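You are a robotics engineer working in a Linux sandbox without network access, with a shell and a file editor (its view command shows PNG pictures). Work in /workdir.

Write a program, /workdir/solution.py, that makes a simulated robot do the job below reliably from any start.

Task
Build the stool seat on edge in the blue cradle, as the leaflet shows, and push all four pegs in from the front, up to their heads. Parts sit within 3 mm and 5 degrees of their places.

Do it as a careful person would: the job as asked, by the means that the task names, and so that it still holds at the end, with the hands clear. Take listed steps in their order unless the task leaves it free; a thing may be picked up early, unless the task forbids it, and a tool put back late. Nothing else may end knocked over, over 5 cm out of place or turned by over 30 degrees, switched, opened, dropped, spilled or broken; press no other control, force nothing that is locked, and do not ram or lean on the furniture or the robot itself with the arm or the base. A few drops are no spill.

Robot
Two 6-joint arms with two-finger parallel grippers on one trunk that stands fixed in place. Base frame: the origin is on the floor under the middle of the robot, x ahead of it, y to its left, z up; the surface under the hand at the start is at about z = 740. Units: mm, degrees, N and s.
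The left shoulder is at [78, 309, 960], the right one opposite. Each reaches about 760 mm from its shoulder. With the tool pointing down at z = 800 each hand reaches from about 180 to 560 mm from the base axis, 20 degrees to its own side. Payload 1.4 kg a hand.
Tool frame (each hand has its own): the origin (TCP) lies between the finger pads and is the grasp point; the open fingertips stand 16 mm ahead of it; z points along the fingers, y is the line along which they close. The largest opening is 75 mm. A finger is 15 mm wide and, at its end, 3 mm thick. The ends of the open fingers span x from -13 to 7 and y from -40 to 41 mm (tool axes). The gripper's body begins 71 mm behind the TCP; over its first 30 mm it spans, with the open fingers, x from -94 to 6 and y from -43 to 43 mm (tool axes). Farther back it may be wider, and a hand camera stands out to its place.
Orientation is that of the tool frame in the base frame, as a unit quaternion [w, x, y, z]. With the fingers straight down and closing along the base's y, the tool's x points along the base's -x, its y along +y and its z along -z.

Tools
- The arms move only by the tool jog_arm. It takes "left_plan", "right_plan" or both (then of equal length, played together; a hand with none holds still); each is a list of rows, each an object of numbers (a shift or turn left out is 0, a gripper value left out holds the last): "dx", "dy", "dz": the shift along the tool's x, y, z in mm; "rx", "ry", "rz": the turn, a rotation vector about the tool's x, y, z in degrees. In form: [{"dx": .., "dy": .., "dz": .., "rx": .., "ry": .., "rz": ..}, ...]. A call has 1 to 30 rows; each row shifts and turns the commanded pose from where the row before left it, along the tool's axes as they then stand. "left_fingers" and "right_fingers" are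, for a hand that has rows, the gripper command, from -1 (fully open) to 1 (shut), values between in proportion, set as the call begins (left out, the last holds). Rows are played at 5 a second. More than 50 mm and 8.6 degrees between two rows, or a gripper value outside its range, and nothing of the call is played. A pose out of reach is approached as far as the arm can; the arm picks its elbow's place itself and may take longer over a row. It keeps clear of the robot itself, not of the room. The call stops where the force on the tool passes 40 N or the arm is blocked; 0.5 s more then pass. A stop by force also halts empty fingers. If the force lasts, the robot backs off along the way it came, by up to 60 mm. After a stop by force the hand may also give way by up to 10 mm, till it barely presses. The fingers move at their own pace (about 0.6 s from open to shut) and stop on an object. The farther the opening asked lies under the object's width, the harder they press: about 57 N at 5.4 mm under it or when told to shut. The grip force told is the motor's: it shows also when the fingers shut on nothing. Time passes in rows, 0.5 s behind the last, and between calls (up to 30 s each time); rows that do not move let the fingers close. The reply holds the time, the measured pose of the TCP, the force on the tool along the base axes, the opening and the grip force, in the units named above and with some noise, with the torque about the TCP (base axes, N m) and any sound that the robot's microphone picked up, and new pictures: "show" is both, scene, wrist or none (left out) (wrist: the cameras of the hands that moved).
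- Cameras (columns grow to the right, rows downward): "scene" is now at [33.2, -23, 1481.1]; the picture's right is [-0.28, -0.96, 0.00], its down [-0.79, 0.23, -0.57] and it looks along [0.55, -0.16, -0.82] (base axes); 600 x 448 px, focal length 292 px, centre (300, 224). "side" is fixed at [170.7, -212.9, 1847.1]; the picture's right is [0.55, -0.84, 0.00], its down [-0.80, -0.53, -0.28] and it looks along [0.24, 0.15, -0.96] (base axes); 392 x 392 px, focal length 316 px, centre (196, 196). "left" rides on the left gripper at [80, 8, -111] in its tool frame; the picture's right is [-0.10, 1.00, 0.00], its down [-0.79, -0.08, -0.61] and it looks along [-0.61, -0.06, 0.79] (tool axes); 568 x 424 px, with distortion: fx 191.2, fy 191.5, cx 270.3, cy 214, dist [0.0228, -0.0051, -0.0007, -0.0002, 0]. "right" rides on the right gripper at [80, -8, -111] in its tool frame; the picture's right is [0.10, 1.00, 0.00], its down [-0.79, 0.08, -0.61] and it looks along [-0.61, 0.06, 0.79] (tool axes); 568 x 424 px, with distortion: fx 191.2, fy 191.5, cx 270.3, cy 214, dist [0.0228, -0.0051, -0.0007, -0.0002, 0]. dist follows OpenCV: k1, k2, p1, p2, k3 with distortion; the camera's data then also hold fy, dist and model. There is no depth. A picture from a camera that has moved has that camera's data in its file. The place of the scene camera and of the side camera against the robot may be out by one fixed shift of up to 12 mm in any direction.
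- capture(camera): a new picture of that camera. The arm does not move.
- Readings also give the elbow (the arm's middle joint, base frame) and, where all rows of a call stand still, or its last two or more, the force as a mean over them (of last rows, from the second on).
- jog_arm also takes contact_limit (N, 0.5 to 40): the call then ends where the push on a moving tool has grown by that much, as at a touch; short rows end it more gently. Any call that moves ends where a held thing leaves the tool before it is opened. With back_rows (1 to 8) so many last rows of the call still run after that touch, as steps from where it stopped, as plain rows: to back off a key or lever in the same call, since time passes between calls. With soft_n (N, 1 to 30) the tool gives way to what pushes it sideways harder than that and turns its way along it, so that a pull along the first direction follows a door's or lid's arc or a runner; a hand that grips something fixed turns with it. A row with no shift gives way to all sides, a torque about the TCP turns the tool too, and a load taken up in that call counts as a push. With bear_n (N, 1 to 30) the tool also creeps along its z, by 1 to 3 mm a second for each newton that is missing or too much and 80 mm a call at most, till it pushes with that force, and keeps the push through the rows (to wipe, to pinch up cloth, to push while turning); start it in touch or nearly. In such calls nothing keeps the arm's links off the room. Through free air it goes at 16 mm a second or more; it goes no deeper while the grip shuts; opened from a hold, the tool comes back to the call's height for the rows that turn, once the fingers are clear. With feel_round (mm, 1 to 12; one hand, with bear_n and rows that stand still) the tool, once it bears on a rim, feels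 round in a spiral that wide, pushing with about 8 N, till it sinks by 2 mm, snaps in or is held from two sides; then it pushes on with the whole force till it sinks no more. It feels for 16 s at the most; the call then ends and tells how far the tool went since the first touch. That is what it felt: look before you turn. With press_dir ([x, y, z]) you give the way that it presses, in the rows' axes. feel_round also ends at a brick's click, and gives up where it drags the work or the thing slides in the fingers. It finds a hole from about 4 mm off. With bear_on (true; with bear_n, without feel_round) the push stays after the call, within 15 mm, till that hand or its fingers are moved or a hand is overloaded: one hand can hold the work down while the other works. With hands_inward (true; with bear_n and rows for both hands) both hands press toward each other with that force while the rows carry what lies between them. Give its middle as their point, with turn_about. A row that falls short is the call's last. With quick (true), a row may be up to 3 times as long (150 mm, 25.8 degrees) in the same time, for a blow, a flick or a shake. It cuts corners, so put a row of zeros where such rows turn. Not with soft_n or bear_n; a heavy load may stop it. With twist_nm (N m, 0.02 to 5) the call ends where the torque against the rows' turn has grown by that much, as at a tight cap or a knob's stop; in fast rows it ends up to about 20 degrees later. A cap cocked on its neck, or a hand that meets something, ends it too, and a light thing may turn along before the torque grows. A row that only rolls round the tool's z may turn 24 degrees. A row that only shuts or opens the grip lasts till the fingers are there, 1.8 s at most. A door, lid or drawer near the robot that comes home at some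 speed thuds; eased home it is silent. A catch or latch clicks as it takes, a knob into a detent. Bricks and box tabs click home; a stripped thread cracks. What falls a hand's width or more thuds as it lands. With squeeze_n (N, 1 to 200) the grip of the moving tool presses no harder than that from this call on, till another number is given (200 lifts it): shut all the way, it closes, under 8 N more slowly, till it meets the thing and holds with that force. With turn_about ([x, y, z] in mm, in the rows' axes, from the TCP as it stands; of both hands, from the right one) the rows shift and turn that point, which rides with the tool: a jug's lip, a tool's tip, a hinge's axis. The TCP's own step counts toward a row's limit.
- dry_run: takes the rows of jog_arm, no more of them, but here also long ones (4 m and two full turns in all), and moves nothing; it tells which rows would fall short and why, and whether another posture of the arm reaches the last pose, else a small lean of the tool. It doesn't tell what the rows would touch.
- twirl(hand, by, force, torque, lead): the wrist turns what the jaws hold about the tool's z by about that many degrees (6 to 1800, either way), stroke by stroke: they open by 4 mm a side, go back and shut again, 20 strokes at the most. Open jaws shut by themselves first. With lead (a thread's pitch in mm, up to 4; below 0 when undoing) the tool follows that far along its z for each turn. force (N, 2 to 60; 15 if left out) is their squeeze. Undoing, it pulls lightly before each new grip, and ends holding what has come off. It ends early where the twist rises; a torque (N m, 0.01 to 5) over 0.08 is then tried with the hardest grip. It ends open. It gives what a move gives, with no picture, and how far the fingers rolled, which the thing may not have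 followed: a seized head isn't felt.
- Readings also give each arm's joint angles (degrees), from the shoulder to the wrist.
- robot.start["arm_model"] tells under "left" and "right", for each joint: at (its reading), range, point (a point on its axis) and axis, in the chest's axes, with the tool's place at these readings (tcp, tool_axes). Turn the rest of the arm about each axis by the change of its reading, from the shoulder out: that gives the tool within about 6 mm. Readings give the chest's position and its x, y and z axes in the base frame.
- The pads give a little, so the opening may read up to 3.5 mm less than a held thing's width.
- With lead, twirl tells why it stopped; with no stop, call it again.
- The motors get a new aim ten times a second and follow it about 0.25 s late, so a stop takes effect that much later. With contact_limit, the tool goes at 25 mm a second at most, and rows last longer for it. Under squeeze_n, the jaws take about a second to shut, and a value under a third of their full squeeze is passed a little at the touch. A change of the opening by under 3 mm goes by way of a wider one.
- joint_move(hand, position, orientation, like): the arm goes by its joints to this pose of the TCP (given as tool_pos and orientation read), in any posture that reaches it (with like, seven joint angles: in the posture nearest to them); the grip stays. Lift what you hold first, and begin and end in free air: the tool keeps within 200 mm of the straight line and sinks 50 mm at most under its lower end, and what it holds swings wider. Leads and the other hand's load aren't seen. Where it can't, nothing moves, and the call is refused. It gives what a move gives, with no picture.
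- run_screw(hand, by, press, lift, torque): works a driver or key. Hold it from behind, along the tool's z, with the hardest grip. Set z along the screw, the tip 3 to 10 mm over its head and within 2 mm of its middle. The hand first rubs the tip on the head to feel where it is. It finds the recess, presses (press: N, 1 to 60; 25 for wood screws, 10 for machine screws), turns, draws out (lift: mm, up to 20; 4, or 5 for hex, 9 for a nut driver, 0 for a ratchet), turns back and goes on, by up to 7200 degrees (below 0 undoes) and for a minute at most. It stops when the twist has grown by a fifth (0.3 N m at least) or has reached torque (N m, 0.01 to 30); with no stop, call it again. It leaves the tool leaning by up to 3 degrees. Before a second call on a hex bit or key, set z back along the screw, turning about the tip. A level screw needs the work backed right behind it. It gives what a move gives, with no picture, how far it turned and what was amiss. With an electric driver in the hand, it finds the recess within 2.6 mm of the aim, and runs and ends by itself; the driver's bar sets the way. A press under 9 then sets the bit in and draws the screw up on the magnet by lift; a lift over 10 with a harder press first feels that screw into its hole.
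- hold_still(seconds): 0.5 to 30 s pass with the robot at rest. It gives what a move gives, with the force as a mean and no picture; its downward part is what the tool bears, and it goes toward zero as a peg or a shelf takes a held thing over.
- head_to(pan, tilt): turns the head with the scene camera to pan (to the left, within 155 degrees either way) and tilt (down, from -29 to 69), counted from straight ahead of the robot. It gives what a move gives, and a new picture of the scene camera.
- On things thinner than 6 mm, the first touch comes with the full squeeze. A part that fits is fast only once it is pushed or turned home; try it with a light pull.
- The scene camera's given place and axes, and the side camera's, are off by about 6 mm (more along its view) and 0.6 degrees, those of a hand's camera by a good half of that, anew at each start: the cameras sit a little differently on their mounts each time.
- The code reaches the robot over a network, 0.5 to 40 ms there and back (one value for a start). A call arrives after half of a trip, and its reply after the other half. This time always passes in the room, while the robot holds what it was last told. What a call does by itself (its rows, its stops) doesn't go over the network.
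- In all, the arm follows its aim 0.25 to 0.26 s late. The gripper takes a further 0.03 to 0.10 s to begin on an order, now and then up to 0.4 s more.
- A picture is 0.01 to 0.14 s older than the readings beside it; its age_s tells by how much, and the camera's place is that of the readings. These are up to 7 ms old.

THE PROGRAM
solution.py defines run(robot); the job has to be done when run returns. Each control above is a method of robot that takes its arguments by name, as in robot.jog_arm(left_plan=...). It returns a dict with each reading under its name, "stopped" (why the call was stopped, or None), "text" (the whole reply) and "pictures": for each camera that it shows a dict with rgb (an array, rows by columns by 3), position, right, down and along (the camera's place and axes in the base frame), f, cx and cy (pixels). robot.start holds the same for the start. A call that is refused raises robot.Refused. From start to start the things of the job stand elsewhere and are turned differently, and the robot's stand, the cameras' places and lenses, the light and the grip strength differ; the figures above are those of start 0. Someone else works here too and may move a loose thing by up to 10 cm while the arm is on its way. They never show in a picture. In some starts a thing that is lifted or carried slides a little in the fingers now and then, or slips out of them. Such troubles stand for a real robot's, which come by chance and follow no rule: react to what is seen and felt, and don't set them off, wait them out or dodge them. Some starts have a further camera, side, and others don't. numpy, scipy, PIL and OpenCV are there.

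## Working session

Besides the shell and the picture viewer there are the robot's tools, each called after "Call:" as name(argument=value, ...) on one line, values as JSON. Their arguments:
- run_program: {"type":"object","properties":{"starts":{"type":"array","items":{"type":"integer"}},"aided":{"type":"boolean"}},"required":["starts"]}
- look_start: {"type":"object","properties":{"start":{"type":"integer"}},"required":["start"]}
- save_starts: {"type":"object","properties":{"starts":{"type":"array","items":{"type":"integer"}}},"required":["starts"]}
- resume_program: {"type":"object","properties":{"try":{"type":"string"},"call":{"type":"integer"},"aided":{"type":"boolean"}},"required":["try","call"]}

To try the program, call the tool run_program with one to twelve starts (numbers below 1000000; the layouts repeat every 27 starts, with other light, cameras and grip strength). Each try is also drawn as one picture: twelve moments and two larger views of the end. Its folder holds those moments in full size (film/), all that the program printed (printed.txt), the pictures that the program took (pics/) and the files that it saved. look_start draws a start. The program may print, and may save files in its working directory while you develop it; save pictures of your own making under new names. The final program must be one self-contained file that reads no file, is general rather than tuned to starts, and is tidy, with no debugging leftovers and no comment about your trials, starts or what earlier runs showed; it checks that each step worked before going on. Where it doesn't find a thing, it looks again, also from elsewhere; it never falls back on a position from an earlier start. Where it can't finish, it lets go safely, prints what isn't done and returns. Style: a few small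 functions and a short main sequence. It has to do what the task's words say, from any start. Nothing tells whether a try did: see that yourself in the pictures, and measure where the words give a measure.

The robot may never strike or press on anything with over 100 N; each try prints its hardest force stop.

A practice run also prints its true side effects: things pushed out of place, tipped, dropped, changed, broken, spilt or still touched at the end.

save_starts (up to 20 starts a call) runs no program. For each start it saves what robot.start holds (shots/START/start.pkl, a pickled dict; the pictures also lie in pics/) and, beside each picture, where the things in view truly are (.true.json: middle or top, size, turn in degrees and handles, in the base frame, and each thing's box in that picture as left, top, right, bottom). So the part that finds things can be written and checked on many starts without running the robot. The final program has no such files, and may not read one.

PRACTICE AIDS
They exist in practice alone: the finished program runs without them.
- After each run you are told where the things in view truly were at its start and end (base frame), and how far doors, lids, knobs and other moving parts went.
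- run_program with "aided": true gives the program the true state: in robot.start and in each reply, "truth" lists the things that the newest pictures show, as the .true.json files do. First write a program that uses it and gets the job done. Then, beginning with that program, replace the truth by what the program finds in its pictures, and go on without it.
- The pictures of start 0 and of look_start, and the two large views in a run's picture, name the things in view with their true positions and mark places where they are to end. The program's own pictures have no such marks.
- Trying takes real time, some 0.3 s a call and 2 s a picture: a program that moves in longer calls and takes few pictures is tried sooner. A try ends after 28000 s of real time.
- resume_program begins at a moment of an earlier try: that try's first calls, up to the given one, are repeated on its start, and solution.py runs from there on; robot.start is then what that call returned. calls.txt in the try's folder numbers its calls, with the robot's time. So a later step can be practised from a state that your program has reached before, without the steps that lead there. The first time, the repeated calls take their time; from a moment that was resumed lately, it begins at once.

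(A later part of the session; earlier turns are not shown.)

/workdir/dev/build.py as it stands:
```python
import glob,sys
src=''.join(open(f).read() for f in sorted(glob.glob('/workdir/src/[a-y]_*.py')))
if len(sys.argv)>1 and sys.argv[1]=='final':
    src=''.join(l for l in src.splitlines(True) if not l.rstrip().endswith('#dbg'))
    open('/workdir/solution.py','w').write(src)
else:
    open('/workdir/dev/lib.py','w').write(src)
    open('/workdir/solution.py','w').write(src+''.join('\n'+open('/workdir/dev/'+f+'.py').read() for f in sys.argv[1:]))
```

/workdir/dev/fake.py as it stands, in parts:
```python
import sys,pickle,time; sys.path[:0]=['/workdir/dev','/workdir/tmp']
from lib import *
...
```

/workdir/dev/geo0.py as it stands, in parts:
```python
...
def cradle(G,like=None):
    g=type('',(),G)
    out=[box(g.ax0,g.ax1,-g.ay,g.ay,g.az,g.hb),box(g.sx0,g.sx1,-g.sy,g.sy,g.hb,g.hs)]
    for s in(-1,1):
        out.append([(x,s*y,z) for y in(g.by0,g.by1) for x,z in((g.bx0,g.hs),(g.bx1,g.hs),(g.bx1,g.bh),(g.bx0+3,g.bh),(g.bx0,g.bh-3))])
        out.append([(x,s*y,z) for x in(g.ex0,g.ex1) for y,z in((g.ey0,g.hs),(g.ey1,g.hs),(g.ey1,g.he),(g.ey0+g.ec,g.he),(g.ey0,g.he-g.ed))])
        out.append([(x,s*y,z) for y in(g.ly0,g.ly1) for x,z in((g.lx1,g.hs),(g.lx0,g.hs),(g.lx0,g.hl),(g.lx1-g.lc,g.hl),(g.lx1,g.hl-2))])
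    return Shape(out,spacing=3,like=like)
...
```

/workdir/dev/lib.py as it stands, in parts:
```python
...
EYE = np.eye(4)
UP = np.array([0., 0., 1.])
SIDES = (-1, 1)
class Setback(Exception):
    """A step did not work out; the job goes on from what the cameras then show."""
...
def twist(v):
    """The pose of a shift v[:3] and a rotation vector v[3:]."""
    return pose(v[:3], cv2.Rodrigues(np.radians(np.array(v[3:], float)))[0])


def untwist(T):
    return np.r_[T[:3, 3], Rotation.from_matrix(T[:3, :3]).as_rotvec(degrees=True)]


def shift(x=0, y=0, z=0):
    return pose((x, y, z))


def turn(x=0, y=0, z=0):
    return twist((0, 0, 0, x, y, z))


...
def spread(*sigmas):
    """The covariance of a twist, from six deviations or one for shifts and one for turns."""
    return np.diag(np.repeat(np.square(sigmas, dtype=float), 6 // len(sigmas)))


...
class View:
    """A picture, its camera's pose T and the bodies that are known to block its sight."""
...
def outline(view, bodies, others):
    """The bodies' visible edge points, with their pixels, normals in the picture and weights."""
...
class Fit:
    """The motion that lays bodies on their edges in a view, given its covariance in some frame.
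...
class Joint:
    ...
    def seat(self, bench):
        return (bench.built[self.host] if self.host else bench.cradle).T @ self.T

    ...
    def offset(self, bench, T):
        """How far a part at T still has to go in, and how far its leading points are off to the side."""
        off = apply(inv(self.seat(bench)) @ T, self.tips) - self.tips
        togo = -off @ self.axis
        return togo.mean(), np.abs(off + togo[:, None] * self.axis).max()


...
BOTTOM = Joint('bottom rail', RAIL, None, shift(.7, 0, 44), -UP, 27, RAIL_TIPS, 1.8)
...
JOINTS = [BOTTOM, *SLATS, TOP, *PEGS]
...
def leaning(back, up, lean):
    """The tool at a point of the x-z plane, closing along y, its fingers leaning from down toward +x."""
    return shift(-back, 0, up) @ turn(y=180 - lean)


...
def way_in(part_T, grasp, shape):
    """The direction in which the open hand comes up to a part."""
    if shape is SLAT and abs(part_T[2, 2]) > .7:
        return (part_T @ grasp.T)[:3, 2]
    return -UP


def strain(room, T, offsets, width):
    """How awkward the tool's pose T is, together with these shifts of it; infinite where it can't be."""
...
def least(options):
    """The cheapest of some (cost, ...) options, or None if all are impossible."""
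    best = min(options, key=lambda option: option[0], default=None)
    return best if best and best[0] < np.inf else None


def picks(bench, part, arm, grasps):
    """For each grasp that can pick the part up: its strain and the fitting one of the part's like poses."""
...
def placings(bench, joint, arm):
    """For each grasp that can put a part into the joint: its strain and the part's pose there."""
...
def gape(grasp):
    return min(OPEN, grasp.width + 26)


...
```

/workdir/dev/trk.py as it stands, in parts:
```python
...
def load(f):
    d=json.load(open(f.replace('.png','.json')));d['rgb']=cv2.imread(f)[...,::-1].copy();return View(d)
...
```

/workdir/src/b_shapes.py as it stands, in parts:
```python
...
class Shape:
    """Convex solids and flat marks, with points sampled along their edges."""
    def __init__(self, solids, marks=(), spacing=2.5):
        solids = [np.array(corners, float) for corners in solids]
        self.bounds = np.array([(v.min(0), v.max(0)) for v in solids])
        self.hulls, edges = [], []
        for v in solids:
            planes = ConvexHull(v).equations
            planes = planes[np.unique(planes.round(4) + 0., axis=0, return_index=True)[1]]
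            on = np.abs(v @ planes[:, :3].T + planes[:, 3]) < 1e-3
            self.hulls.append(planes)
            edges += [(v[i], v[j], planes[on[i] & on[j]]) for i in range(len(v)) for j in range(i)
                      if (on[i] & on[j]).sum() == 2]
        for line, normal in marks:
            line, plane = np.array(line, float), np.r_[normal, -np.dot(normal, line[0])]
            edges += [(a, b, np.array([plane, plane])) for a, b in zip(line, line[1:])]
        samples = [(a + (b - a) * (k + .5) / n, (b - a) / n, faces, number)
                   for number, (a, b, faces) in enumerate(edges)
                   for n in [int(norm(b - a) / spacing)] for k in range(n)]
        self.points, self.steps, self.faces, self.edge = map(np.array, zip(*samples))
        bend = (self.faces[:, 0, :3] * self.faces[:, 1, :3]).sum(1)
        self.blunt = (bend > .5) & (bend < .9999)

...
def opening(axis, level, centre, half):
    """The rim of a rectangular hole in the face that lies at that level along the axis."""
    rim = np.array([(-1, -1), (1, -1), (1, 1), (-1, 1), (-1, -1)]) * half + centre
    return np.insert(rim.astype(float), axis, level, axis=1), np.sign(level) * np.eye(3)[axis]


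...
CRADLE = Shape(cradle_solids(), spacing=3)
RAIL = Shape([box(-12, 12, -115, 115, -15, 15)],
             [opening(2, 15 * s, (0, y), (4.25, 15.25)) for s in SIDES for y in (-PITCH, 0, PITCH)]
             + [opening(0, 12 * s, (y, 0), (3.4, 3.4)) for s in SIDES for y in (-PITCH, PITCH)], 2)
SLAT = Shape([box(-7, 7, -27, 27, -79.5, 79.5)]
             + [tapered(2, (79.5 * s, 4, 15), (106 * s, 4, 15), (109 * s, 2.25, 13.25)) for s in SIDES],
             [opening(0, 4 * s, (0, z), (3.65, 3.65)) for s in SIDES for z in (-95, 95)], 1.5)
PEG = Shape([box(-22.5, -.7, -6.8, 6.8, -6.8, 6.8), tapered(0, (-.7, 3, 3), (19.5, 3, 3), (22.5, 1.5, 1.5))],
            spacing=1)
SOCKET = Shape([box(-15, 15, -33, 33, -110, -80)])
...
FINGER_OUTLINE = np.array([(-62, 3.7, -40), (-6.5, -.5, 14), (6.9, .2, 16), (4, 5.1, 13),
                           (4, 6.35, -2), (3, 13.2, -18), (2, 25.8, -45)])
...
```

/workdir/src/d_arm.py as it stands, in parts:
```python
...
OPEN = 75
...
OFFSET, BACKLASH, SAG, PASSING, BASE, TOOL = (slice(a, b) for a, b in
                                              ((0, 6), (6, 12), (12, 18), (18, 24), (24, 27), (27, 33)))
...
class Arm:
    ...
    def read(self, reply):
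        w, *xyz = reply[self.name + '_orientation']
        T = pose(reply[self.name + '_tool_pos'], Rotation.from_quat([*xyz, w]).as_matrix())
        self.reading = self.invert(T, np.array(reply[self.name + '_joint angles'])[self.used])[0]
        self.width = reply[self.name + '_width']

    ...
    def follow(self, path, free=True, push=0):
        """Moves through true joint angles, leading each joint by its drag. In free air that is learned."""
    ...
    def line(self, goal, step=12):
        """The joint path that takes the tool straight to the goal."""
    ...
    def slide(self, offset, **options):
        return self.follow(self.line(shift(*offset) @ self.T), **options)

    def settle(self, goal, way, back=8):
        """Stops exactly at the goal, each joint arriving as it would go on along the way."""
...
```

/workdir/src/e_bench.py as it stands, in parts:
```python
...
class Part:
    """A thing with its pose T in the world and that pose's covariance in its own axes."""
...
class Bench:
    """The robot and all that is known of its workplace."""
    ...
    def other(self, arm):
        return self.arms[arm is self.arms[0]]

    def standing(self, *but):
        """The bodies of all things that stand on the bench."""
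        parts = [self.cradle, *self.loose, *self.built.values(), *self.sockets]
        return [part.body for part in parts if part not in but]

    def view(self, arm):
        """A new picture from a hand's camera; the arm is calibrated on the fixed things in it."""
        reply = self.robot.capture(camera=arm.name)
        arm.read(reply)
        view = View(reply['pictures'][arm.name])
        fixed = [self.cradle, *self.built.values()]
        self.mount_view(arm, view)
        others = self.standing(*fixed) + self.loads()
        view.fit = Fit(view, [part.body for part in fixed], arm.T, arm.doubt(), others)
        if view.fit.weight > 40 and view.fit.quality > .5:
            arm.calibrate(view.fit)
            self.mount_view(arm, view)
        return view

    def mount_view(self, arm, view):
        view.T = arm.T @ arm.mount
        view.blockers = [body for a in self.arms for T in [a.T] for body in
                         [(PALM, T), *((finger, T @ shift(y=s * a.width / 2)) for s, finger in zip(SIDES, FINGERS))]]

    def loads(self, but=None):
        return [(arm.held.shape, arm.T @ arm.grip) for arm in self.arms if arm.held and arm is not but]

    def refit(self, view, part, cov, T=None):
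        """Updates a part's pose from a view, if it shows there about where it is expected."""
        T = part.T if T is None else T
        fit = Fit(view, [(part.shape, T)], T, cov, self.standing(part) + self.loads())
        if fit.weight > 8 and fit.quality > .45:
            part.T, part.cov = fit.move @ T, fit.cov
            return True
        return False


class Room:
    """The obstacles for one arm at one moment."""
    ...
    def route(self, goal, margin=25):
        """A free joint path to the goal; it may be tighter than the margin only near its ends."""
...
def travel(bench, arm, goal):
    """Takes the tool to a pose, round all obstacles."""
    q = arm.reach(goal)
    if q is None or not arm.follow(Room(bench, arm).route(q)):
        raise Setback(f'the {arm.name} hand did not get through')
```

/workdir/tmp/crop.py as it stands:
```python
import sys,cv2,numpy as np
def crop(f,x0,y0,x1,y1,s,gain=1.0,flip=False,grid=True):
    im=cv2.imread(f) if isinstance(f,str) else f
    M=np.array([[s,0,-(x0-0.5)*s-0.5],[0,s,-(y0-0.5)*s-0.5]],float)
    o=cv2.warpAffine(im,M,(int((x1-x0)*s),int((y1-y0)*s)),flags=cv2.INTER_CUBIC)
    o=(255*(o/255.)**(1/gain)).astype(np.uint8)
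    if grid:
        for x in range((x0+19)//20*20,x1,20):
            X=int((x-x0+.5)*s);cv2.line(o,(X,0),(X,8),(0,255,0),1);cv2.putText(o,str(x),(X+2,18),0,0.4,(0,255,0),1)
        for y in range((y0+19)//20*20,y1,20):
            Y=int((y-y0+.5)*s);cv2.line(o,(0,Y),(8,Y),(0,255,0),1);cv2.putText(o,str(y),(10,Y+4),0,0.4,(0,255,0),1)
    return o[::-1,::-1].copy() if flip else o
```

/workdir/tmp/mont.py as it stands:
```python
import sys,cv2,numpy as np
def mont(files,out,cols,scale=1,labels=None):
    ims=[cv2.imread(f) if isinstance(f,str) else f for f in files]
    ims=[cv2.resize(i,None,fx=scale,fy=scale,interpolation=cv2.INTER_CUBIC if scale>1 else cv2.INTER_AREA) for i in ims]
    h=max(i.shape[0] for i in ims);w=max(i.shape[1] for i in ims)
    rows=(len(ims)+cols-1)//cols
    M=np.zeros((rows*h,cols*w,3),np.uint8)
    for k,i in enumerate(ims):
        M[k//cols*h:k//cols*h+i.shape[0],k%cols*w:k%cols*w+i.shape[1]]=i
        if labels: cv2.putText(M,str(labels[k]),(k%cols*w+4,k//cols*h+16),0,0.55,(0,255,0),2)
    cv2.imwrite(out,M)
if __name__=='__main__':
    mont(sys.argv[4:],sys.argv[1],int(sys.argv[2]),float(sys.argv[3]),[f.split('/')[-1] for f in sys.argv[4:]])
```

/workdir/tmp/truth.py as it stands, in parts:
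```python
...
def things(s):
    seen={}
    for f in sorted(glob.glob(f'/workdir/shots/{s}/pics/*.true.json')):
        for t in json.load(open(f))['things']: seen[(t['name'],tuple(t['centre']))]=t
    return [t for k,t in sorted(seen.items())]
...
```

```bash
cd /workdir/src
cat > h_steps.py <<'E'


# ---------------------------------------------------------------- picking and handing over

PARKED = np.array([-38, 4, 96, 78, 90, -30])


def park(bench, arm):
    """Folds an arm back beside the bench, where it is in the way of neither the other nor the head's sight."""
    if np.abs(arm.q - PARKED).max() > 12 and not arm.follow(Room(bench, arm).route(PARKED)):
        raise Setback(f'the {arm.name} arm did not get back')


def study_cradle(bench, arm):
    """Calibrates an arm: its camera's mount on its own fingers, its joints on the cradle."""
    mounts = []
    for height, lean, heading, roll in ((210, 25, 1, 0), (130, 45, .3, 25), (150, 30, .8, -40), (100, 55, .7, 0)):
        towards = bench.cradle.T[:2, 3] - arm.pivots[0, :2]
        facing = shift(*bench.cradle.T[:3, 3]) @ turn(z=heading * np.degrees(np.arctan2(towards[1], towards[0])))
        T = next((T for back in (50, 90, 20, 130, 170, 210) for T in [facing @ leaning(back, height, lean) @ turn(z=roll)]
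                  if strain(Room(bench, arm, floor=60), T, [], OPEN) < 2), None)
        if T is not None:
            travel(bench, arm, T)
            bench.view(arm)


def fit_mount(arm, picture):
    """Corrects the camera's place on the hand by where it sees the fingers."""
    view = View(picture)
    view.T = arm.mount
    fingers = Shape([], [((FINGER_OUTLINE + (0, arm.width / 2, 0)) * (1, s, 1), (1, 0, 0)) for s in SIDES], 1.5)
    fit = Fit(view, [(fingers, EYE)], arm.mount, spread(4, .3), guesses=400)
    print('mount', arm.name, fit.twist.round(1), round(fit.quality, 2))  #dbg
    if fit.quality > .55:
        arm.mount = inv(fit.move) @ arm.mount


def sight(bench, arm, part, doubt):
    """Looks at a part that is to be picked."""
    if not bench.refit(bench.view(arm), part, part.cov + doubt):
        raise Setback('the part is not where it was')


def close_on(bench, arm, part, grasp, way):
    """Brings the open hand round a part, guided by its camera, and shuts it."""
    arm.fingers(gape(grasp))
    for back, doubt in ((90, spread(6, 2)), (40, spread(1.5, .5))):
        T = next((T for k in (1, .7, .5) for T in [shift(*-k * back * way) @ part.T @ grasp.T]
                  if strain(Room(bench, arm), T, [], arm.width) < np.inf), None)
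        if T is None:
            raise Setback('the part cannot be reached')
        travel(bench, arm, T)
        sight(bench, arm, part, doubt)
    for _ in range(3):
        arm.settle(part.T @ grasp.T, way)
        sight(bench, arm, part, spread(.8, .3))
        miss = untwist(inv(part.T @ grasp.T) @ arm.T)
        print('  miss', miss.round(1))  #dbg
        if norm(miss[:3]) < (1.8 if part.shape is PEG else 2.5) and norm(miss[3:]) < 2:
            break
    arm.fingers(0)
    if not -5 < arm.width - grasp.width < 2.5:
        raise Setback(f'the fingers closed to {arm.width:.0f} mm, not on the part')
    arm.held, arm.grip, arm.grip_cov = part, between_pads(inv(arm.T) @ part.T), spread(1.5, .6, 1.5, .8, 1, .8)


def between_pads(grip):
    """A part's pose in the tool's axes once the pads have centred and squared it."""
    normal = grip[:3, np.argmax(np.abs(grip[1, :3]))]
    grip = turn(*np.degrees(np.cross(normal * np.sign(normal[1]), (0, 1, 0)))) @ grip
    return shift(y=-grip[1, 3]) @ grip


def pick(bench, arm, part, grasp):
    close_on(bench, arm, part, grasp, way_in(part.T, grasp, part.shape))
    bench.loose.remove(part)
    arm.slide(45 * UP, free=False)


def held_pose(bench, arm, view):
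    """The pose of the part in a hand as a view shows it; it may have slid in the fingers."""
    part, T = arm.held, arm.T
    for cov in (arm.grip_cov, arm.grip_cov + spread(6, 1, 6, 1, 8, 1)):
        fit = Fit(view, [(part.shape, T @ arm.grip)], T, cov, bench.standing())
        note(view, 'held', fit, [(part.shape, fit.move @ T @ arm.grip)], bench.standing())  #dbg
        if fit.weight > 8 and fit.quality > .5:
            part.T = fit.move @ T @ arm.grip
            if cov is not arm.grip_cov:
                arm.grip = inv(T) @ part.T
            return part.T
    raise Setback('the part is not to be seen in the hand')


def hand_over(bench, giver, taker, take, T, like):
    """Holds the part out at T; the other hand takes it, and the first one lets go."""
    part = giver.held
    travel(bench, giver, T @ inv(giver.grip))
    part.T, part.cov = held_pose(bench, giver, bench.view(giver)) @ like, spread(4, 1.5)
    giver.held = None
    bench.loose.append(part)
    try:
        close_on(bench, taker, part, take, (part.T @ take.T)[:3, 2])
    finally:
        bench.loose.remove(part)
        giver.held, giver.grip = part, inv(giver.T) @ part.T
    giver.held = None
    giver.fingers(giver.width + 30)
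    giver.slide(-50 * giver.T[:3, 2])


# ---------------------------------------------------------------- putting in

def observe(bench, joint, arm, watcher):
    """Looks at the held part and at what it is to go into; gives the part's pose in the tool's axes."""
    view = bench.view(watcher or arm)
    if joint.host:
        host = bench.built[joint.host]
        bench.refit(view, host, spread(.8, .4))
    return inv(arm.T) @ held_pose(bench, arm, view)


def line_up(bench, joint, arm, watcher=None, gap=2.5):
    """Brings the held part's leading end to rest right before its opening."""
    way = joint.way(bench)
    grip = observe(bench, joint, arm, watcher)
    for attempt in range(7):
        arm.settle(shift(*-(joint.depth + gap + (4 if attempt == 0 else 0)) * way) @ joint.seat(bench) @ inv(grip), way)
        grip = observe(bench, joint, arm, watcher)
        togo, aside = joint.offset(bench, arm.T @ grip)
        print(f'  {joint.name}: gap {togo - joint.depth:.1f} aside {aside:.1f}', untwist(inv(joint.seat(bench)) @ arm.T @ grip).round(1))  #dbg
        if aside < joint.play and togo - joint.depth < gap + 2:
            break
    return grip
E
python3 - <<'E'
p='/workdir/src/b_shapes.py';s=open(p).read()
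open(p,'w').write(s)
p='/workdir/src/e_bench.py';s=open(p).read()
s=s.replace("""            self.mount_view(arm, view)
        return view""","""            self.mount_view(arm, view)
        note(view, 'fixed', view.fit, [part.body for part in fixed], others)  #dbg
        return view""")
s=s.replace("""self.standing(part) + self.loads())
""","""self.standing(part) + self.loads())
        note(view, 'part', fit, [(part.shape, fit.move @ T)], self.standing(part) + self.loads())  #dbg
""")
open(p,'w').write(s)
E
cat > /workdir/dev/dbg.py <<'E'
import sys,pickle,os,time,atexit
np.set_printoptions(suppress=True,precision=2,linewidth=200)
DBG=dict(n=0,log=[],verbose=True)
def note(view,what,fit,bodies,others):
    if not hasattr(view,'im'):
        DBG['n']+=1;view.n=DBG['n'];view.lines=0
        view.im=(255*cv2.resize(view.image[...,::-1],None,fx=2.5,fy=2.5,interpolation=cv2.INTER_CUBIC).clip(0,1)**.85).astype(np.uint8)
    col=dict(fixed=(0,255,0),part=(255,0,255),held=(255,0,0)).get(what,(0,0,255))
    for u in outline(view,bodies,others)[1]: cv2.circle(view.im,tuple(np.round(((u+.5)*2.5-.5)*16).astype(int)),12,col,-1,cv2.LINE_AA,4)
    t=f'{what} q{fit.quality:.2f} w{fit.weight:.0f} {fit.twist.round(1)}'
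    cv2.putText(view.im,f'{view.n} '+t,(8,view.im.shape[0]-12-24*view.lines),0,.7,col,2);view.lines+=1
    os.makedirs('ov',exist_ok=True);cv2.imwrite(f'ov/{view.n:03d}.jpg',view.im,[1,90])
    open('fits.txt','a').write(f'{view.n} {t}\n')
class Spy:
    def __init__(s,r): s.r=r;s.start=r.start;s.Refused=r.Refused;s.n=0;s.last=r.start
    def __getattr__(s,k):
        f=getattr(s.r,k)
        def g(**a):
            o=f(**a);s.n+=1;s.last=o
            open('fits.txt','a').write(f'  call {s.n} {k} t={o.get("t")} {o.get("stopped") or ""} {[x for x in o if "sound" in x or "reach" in x or "hear" in x]} w={o.get("left_width")},{o.get("right_width")}\n')
            return o
        return g
def snap(bench,name):
    r=bench.robot
    for o in [bench]+bench.arms: o.robot=None
    names={id(j):i for i,j in enumerate(JOINTS)};sh={id(s):n for n,s in dict(RAIL=RAIL,SLAT=SLAT,PEG=PEG,CRADLE=CRADLE,SOCKET=SOCKET).items()}
    class P(pickle.Pickler):
        def persistent_id(s,o): return ('J',names[id(o)]) if id(o) in names else ('S',sh[id(o)]) if id(o) in sh else ('C',o.__name__) if o is Bench or o is Arm or o is Part else None
    P(open(f'snap_{name}.pkl','wb')).dump(bench)
    for o in [bench]+bench.arms: o.robot=r
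    print('SNAP',name,'call',r.n)
def unsnap(f,robot):
    class U(pickle.Unpickler):
        def persistent_load(s,k): return JOINTS[k[1]] if k[0]=='J' else globals()[k[1]]
    b=U(open(f,'rb')).load()
    for o in [b]+b.arms: o.robot=robot
    return b
def truth(robot,kind):
    return [(t['centre'],t['yaw'],t['tilt']) for t in robot.last.get('truth',[]) if kind in t['name']]
def aided_bench(robot,s):
    sys.path.insert(0,'/workdir/tmp');from truth import things
    b=Bench(robot)
    for t in things(s):
        k=t['name'].split()[-1];T=shift(*t['centre'])@turn(z=t['yaw']+90)
        if k=='cradle': b.cradle=Part(CRADLE,shift(0,0,-30)@T)
        if k in('rail','slat','peg'): b.loose.append(Part(dict(rail=RAIL,slat=SLAT,peg=PEG)[k],T,spread(3,1.5)))
    b.sockets=[Part(SOCKET,p.T) for p in b.loose if p.shape is SLAT]
    return b
def choose(b,j):
    opts=[];P={a:placings(b,j,a) for a in b.arms}
    for p in [p for p in b.loose if p.shape is j.shape]:
        for a in b.arms:
            for g,(c,T) in picks(b,p,a,P[a]).items(): opts.append((c+P[a][g][0]+g.cost,p,a,g,T,P[a][g][1]))
    return least(opts)
def fetch(b,j,o=None):
    c,p,a,g,T,S=o or choose(b,j);print(j.name,round(c,1),a.name,g.T[:3,3],p.T[:3,3])
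    park(b,b.other(a));p.T=T;pick(b,a,p,g)
    a.grip=a.grip@inv(S)
    held_pose(b,a,b.view(a));print('  grip change',untwist(inv(a.T@a.grip)@p.T).round(1))
    travel(b,a,shift(*-(j.depth+25)*j.way(b))@j.seat(b)@inv(a.grip))
    return a
E
cat > /workdir/dev/x1.py <<'E'
def run(robot):
    robot=Spy(robot);b=aided_bench(robot,1)
    for a in b.arms: fit_mount(a,robot.start['pictures'][a.name])
    for a in b.arms:
        park(b,b.other(a));study_cradle(b,a);print(a.errors[OFFSET],a.errors[BACKLASH],a.errors[SAG],a.errors[BASE],a.bias,a.drag)
    snap(b,'cal')
    j=BOTTOM;a=fetch(b,j);snap(b,'rail')
    grip=line_up(b,j,a);way=j.way(b)
    for d in(8,10,12,6):
        a.follow(a.line(shift(*d*way)@a.T,3),free=False)
        grip=observe(b,j,a,None);print('push',untwist(inv(j.seat(b))@a.T@grip).round(1),robot.last[a.name+'_ft_force'],truth(robot,'rail'))
    a.fingers(a.width+14);p=a.held;a.held=None;a.slide(60*UP)
    b.refit(b.view(a),p,spread(2,1));print('seat',untwist(inv(j.seat(b))@p.T),truth(robot,'rail'));b.built[j]=p
    snap(b,'bottom')
E
cd /workdir; sed -i 's/self.bounds = np.array(\[(v.min(0), v.max(0)) for v in solids\])/self.bounds = [(v.min(0), v.max(0)) for v in solids]/' src/b_shapes.py; python3 dev/build.py dbg x1; python3 -c "import solution"
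```

```text
(no output)
```

Call:
run_program(starts=[1], aided=true)

```text
start 1: the program crashed; ended at 9 s after 3 calls; force stops 0; side effects: none; picture: runs/009_start1/film.png
truly, at the start (base frame, mm): seat slat middle [431.0, 316.0, 859.0], turned -83.0 degrees; seat slat middle [511.0, 326.0, 859.0], turned -83.0 degrees; seat slat middle [590.0, 335.0, 859.0], turned -83.0 degrees; mortised rail middle [481.0, -316.0, 764.0], turned -13.0 degrees; square peg middle [474.0, 211.0, 756.0], turned -83.0 degrees; square peg middle [448.0, -237.0, 756.0], turned -103.0 degrees; mortised rail middle [514.0, -384.0, 764.0], turned -22.0 degrees; square peg middle [573.0, 222.0, 756.0], turned -83.0 degrees; square peg middle [546.0, -258.0, 756.0], turned -103.0 degrees; seat cradle middle [507.0, -20.0, 770.0], turned -90.0 degrees; parts board middle [482.0, -311.0, 744.0], turned -103.0 degrees; parts board middle [516.0, 281.0, 759.0], turned -83.0 degrees
truly, at the end (base frame, mm): seat slat middle [431.0, 316.0, 859.0], turned -83.0 degrees; seat slat middle [511.0, 326.0, 859.0], turned -83.0 degrees; seat slat middle [590.0, 335.0, 859.0], turned -83.0 degrees; mortised rail middle [481.0, -316.0, 764.0], turned -13.0 degrees; square peg middle [474.0, 211.0, 756.0], turned -83.0 degrees; square peg middle [448.0, -237.0, 756.0], turned -103.0 degrees; mortised rail middle [514.0, -384.0, 764.0], turned -22.0 degrees; square peg middle [573.0, 222.0, 756.0], turned -83.0 degrees; square peg middle [546.0, -258.0, 756.0], turned -103.0 degrees; seat cradle middle [507.0, -20.0, 770.0], turned -90.0 degrees; seat leaflet middle [788.0, -52.0, 873.0], turned -93.0 degrees; parts board middle [516.0, 281.0, 759.0], turned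 -83.0 degrees; parts board middle [482.0, -311.0, 744.0], turned -103.0 degrees
mount left [ -2.7   0.2 -11.4  -0.1  -0.1   0.3] 0.79
mount right [ 2.2 -0.4  0.1 -0.1 -0.  -0.2] 0.83
Traceback (most recent call last):
  File "solution.py", line 953, in run
    park(b,b.other(a));study_cradle(b,a);print(a.errors[OFFSET],a.errors[BACKLASH],a.errors[SAG],a.errors[BASE],a.bias,a.drag)
                       ~~~~~~~~~~~~^^^^^
  File "solution.py", line 776, in study_cradle
    bench.view(arm)
    ~~~~~~~~~~^^^^^
  File "solution.py", line 530, in view
    arm.read(reply)
    ~~~~~~~~^^^^^^^
  File "solution.py", line 353, in read
    w, *xyz = reply[self.name + '_orientation']
              ~~~~~^^^^^^^^^^^^^^^^^^^^^^^^^^^^
KeyError: 'left_orientation'
```

```bash
cd /workdir; sed -i "s/reply = self.robot.capture(camera=arm.name)/reply = self.robot.jog_arm(**{arm.name + '_plan': [{}]}, show='wrist')/" src/e_bench.py; python3 dev/build.py dbg x1; wc -l src/* solution.py
```

```text
   68 src/a_geometry.py
   84 src/b_shapes.py
  120 src/c_tracker.py
  220 src/d_arm.py
  132 src/e_bench.py
   32 src/f_joints.py
   96 src/g_grasps.py
  133 src/h_steps.py
  962 solution.py
 1847 total
```

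Call:
run_program(starts=[1], aided=true)

```text
start 1: the program ran to its end; ended at 92 s after 48 calls; force stops 0; side effects: none; picture: runs/010_start1/film.png
truly, at the start (base frame, mm): seat slat middle [431.0, 316.0, 859.0], turned -83.0 degrees; seat slat middle [511.0, 326.0, 859.0], turned -83.0 degrees; seat slat middle [590.0, 335.0, 859.0], turned -83.0 degrees; mortised rail middle [481.0, -316.0, 764.0], turned -13.0 degrees; square peg middle [474.0, 211.0, 756.0], turned -83.0 degrees; square peg middle [448.0, -237.0, 756.0], turned -103.0 degrees; mortised rail middle [514.0, -384.0, 764.0], turned -22.0 degrees; square peg middle [573.0, 222.0, 756.0], turned -83.0 degrees; square peg middle [546.0, -258.0, 756.0], turned -103.0 degrees; seat cradle middle [507.0, -20.0, 770.0], turned -90.0 degrees; parts board middle [482.0, -311.0, 744.0], turned -103.0 degrees; parts board middle [516.0, 281.0, 759.0], turned -83.0 degrees
truly, at the end (base frame, mm): seat slat middle [431.0, 316.0, 859.0], turned -83.0 degrees; seat slat middle [511.0, 326.0, 859.0], turned -83.0 degrees; seat slat middle [590.0, 335.0, 859.0], turned -83.0 degrees; mortised rail middle [481.0, -316.0, 764.0], turned -13.0 degrees; square peg middle [474.0, 211.0, 756.0], turned -83.0 degrees; square peg middle [448.0, -237.0, 756.0], turned -103.0 degrees; mortised rail middle [507.0, -20.0, 789.0], turned 90.0 degrees; square peg middle [573.0, 222.0, 756.0], turned -83.0 degrees; square peg middle [546.0, -258.0, 756.0], turned -103.0 degrees; seat cradle middle [507.0, -20.0, 770.0], turned -90.0 degrees; seat leaflet middle [788.0, -52.0, 873.0], turned -93.0 degrees; parts board middle [482.0, -311.0, 744.0], turned -103.0 degrees; parts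 board middle [516.0, 281.0, 759.0], turned -83.0 degrees
mount left [ -2.7   0.2 -11.4  -0.1  -0.1   0.3] 0.79
mount right [ 2.2 -0.4  0.1 -0.1 -0.  -0.2] 0.83
[-0.36  1.11  0.29  0.02  1.09  1.18] [-0.24 -0.05  0.1   0.01 -0.22 -0.2 ] [ 0.   -0.07 -0.03  0.02 -0.04 -0.01] [ 0.74 -4.66  8.33] [-0.15 -0.33 -0.16 -0.11 -0.27 -0.05] [0.37 1.82 1.04 1.37 0.99 0.97]
[-1.17  0.87  0.8   3.78 -2.01  1.68] [-0.23 -0.07  0.11 -0.   -0.11 -0.01] [-0.    0.03 -0.1   0.2  -0.01  0.  ] [17.93  2.71  3.53] [-0.06 -0.22 -0.13 -0.19  0.04 -0.04] [0.48 1.76 1.19 1.82 1.04 1.13]
SNAP cal call 19
bottom rail 0.2 right [0. 0. 5.] [ 514. -384.  764.]
  miss [-6.3  3.2 -3.6 -0.2 -0.7  0.2]
  miss [ 1.1  1.3 -1.  -0.3  0.3  0.3]
  grip change [ 0.1  0.2  0.  -0.1 -0.3  0.3]
SNAP rail call 32
  bottom rail: gap 2.8 aside 3.3 [ 1.3 -3.3 29.8 -0.1  0.4 -0.4]
  bottom rail: gap -0.3 aside 1.4 [-0.8 -1.3 26.7 -0.3  0.5 -0.2]
push [-0.7 -0.7 18.2  0.   0.2 -0.1] [0.8, 0.4, 2.6] [([481.0, -316.0, 764.0], -13.0, 0), ([505.0, -21.0, 808.0], 90.0, 2)]
push [ 0.4  0.6 11.9  0.4 -0.3 -0. ] [-0.1, -0.9, 2.3] [([481.0, -316.0, 764.0], -13.0, 0), ([507.0, -20.0, 801.0], 90.0, 3)]
push [-0.5  0.9  3.6  0.7 -0.5  0.1] [0.8, -0.8, 3.7] [([481.0, -316.0, 764.0], -13.0, 0), ([506.0, -20.0, 793.0], 90.0, 3)]
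push [-0.5  0.9  1.8  0.6 -0.6  0.1] [1.1, -0.9, 4.3] [([481.0, -316.0, 764.0], -13.0, 0), ([506.0, -20.0, 791.0], 90.0, 3)]
seat [ 0.91  0.9  -0.4  -0.35 -0.2   0.05] [([481.0, -316.0, 764.0], -13.0, 0), ([507.0, -20.0, 789.0], 90.0, 0)]
SNAP bottom call 48
```

```bash
cd /workdir/runs/010_start1; grep -v call fits.txt; python3 ../../tmp/mont.py ../../tmp/m.png 3 0.47 ov/0{01,04,05,08,09,11,13,16,21}.jpg
```

```text
1 fixed q0.78 w527 [ 1.  -5.6 -2.8  0.9 -1.3  1.5]
2 fixed q0.75 w587 [-3.   2.3  2.1  0.  -0.1  0.1]
3 fixed q0.71 w693 [-3.3  1.7 -0.7  0.7  0.3 -0.5]
4 fixed q0.67 w600 [-1.2  1.5 -0.3  0.1 -0.1  0.4]
5 fixed q0.80 w555 [-6.4 12.  -7.9  1.7 -5.3 -2.7]
6 fixed q0.76 w723 [-4.   0.6 -3.4 -0.3 -0.  -0.2]
7 fixed q0.78 w516 [-3.4  1.7 -0.9  0.   0.1 -0.3]
8 fixed q0.75 w610 [-0.6 -3.7 -0.8  0.3  0.2 -0.1]
9 fixed q0.81 w34 [ 4.3  3.5 -1.2 -0.2  0.4  0. ]
9 part q0.93 w180 [-2.9 -6.4 -3.9 -1.6  0.8  0.2]
10 fixed q0.89 w16 [ 4.7  2.  -1.2 -0.2  0.4 -0.1]
10 part q0.91 w234 [ 0.9 -1.  -1.3  0.  -0.1 -0.2]
11 fixed q0.00 w0 [0. 0. 0. 0. 0. 0.]
11 part q0.87 w231 [ 0.3 -0.1 -0.3  0.1 -0.  -0.1]
12 fixed q0.00 w0 [0. 0. 0. 0. 0. 0.]
12 part q0.87 w230 [-0.   0.3  0.1  0.1 -0.1  0.1]
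13 fixed q0.86 w29 [ 2.9  3.6 -1.9 -0.3  0.2  0. ]
13 held q0.87 w222 [-0.2 -0.   0.   0.1  0.1 -0.4]
14 fixed q0.68 w245 [-1.3 -0.5 -4.3  0.8 -0.7  0.2]
14 held q0.87 w222 [-0.2  0.1  0.2  0.2  0.1 -0.4]
15 fixed q0.67 w220 [-1.   0.5 -0.5  0.  -0.1 -0.1]
15 held q0.87 w222 [-0.2  0.   0.2  0.1  0.1 -0.3]
16 fixed q0.70 w207 [-0.2  0.1 -0.4  0.   0.1 -0.1]
16 held q0.87 w222 [-0.2  0.   0.2  0.2  0.1 -0.3]
17 fixed q0.74 w196 [-0.5 -0.1 -0.7  0.1  0.1 -0.1]
17 held q0.88 w222 [-0.2  0.   0.2  0.2  0.1 -0.3]
18 fixed q0.73 w197 [-0.1  0.2  0.  -0.1  0.   0. ]
18 held q0.88 w222 [-0.2  0.   0.1  0.1  0.1 -0.3]
19 fixed q0.64 w239 [-0.2 -0.2 -0.2  0.1  0.1 -0. ]
19 held q0.88 w222 [-0.2  0.   0.2  0.2  0.1 -0.3]
20 fixed q0.64 w243 [-0.3 -0.1 -0.   0.   0.  -0.1]
20 held q0.88 w222 [-0.2  0.   0.2  0.2  0.1 -0.3]
21 fixed q0.64 w337 [-0.4 -0.1 -2.4  0.2  0.   0.1]
21 part q0.94 w230 [ 1.4 -0.  -2.2 -1.   0.4 -0. ]
```

View /workdir/tmp/m.png

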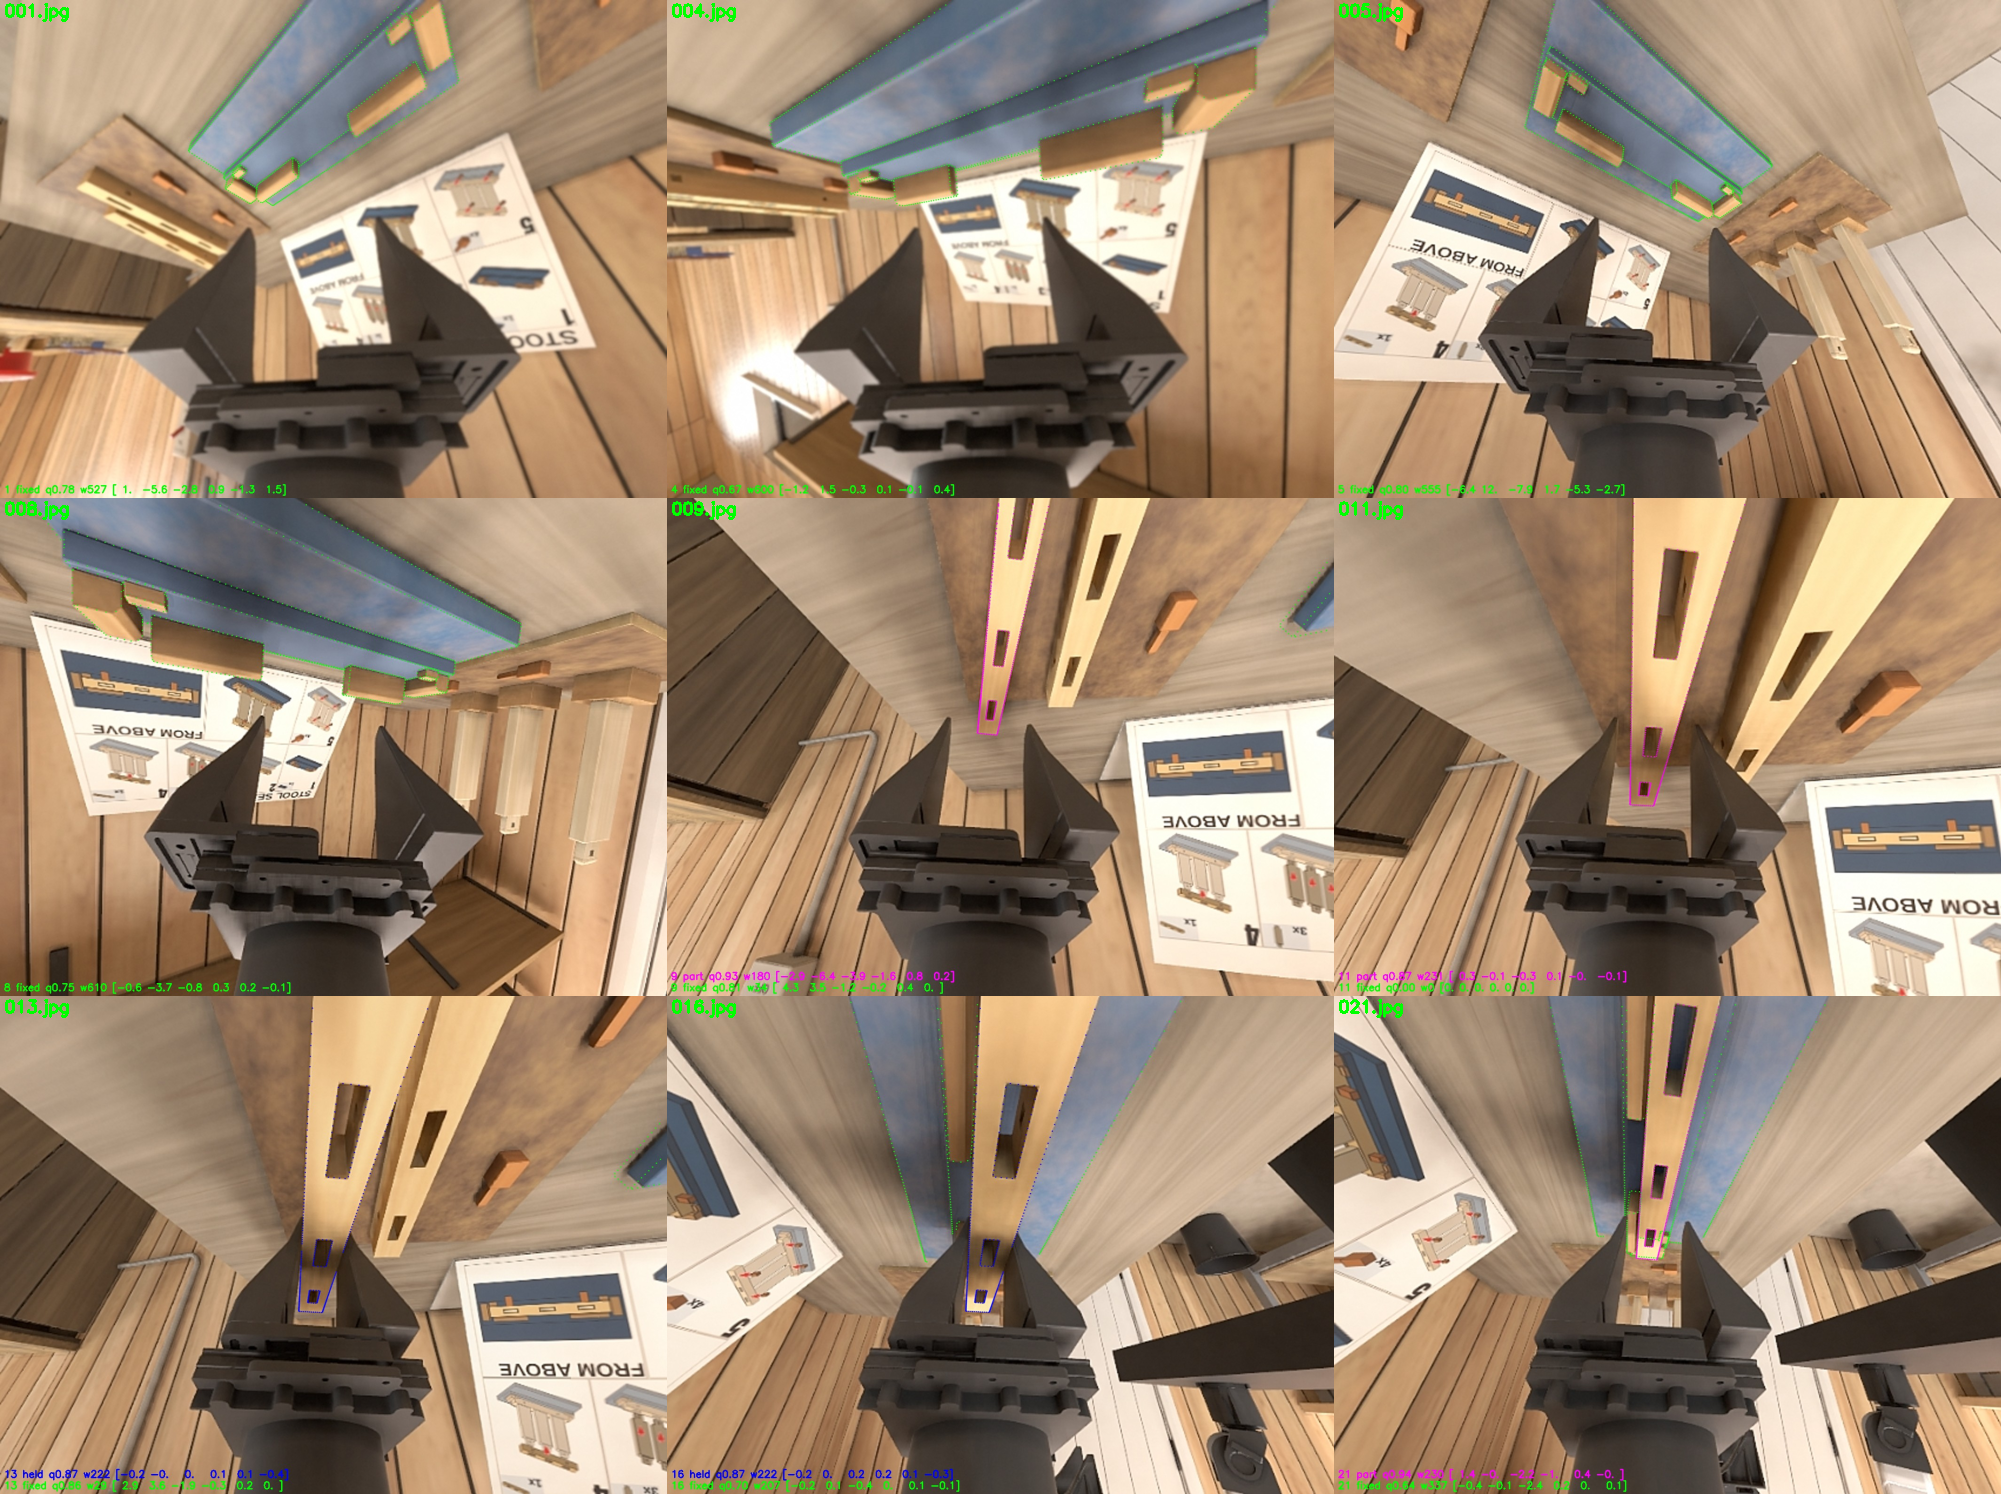

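```bash
cd /workdir; python3 - <<'E'
import sys; sys.path[:0]=['tmp']
from crop import crop
from mont import mont
import glob
f=sorted(glob.glob('runs/010_start1/pics/*_right.png'));print(f[:8])
g=sorted(glob.glob('runs/010_start1/pics/*_left.png'));print(g)
mont([crop(f[4],30,10,200,200,5,1.3,True,False),crop(g[4],60,10,230,200,5,1.3,True,False),crop(f[1],150,0,320,190,5,1.3,True,False),crop(g[3],150,0,320,190,5,1.3,True,False)],'tmp/m.png',2,1)
E
cat tmp/ba2.py
```

```text
['runs/010_start1/pics/000_right.png', 'runs/010_start1/pics/016_right.png', 'runs/010_start1/pics/019_right.png', 'runs/010_start1/pics/022_right.png', 'runs/010_start1/pics/024_right.png', 'runs/010_start1/pics/028_right.png', 'runs/010_start1/pics/031_right.png', 'runs/010_start1/pics/033_right.png']
['runs/010_start1/pics/000_left.png', 'runs/010_start1/pics/004_left.png', 'runs/010_start1/pics/006_left.png', 'runs/010_start1/pics/009_left.png', 'runs/010_start1/pics/011_left.png']
import sys,pickle,time; sys.path[:0]=['dev','tmp']
from geo0 import *
from mont import mont
np.set_printoptions(suppress=True,precision=2,linewidth=170)
log=pickle.load(open('runs/006_start9/log.pkl','rb'))
C=pose((557,-70,740))
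vs=[(View(o['pictures'][o['hand']]),o) for o in log if o['hand'] in o['pictures']]+[(load(f'runs/005_start9/pics/{f}_right.png'),None) for f in ('005','006','007','008','010','013')]+[(load(f'runs/004_start9/pics/{f}_right.png'),None) for f in ('006','007','009','010','011')]
def search(sh):
  obs=[]
  for v,o in vs:
    v.ymax=182
    M,q,n=fit(v,[(sh,C)],spread(v.T,(6,6,6,2,2,2)))
    obs.append(dict(view=v,T=M@C,o=o,q=q))
  return obs
G=CG
for k in range(2):
    obs=search(cradle(G));G=bundle([o for o in obs[28:] if o['q']>.4],cradle,G,iters=6,fixed=('az','ay','ax0'))
obs=search(cradle(G));print(np.array([o['q'] for o in obs[28:]]))
pickle.dump([dict(T=C@inv(o['T'])@o['view'].T,q=o['q'],cam=o['view'].T,hand=o['o']['hand'],qm=np.array(o['o'][o['o']['hand']+'_joint angles'])[[0,1,3,4,5,6]],qc=o['o']['qc']) for o in obs if o['o']],open('tmp/obs6.pkl','wb'))
sh=cradle(G)
mont([draw(o['view'],[(sh,o['T'])],s=4)[y:y+500,x:x+900] for o,x,y in ((obs[-6],1350,350),(obs[-10],700,100),(obs[-11],700,100),(obs[-3],400,250))],'tmp/m.png',2)
```

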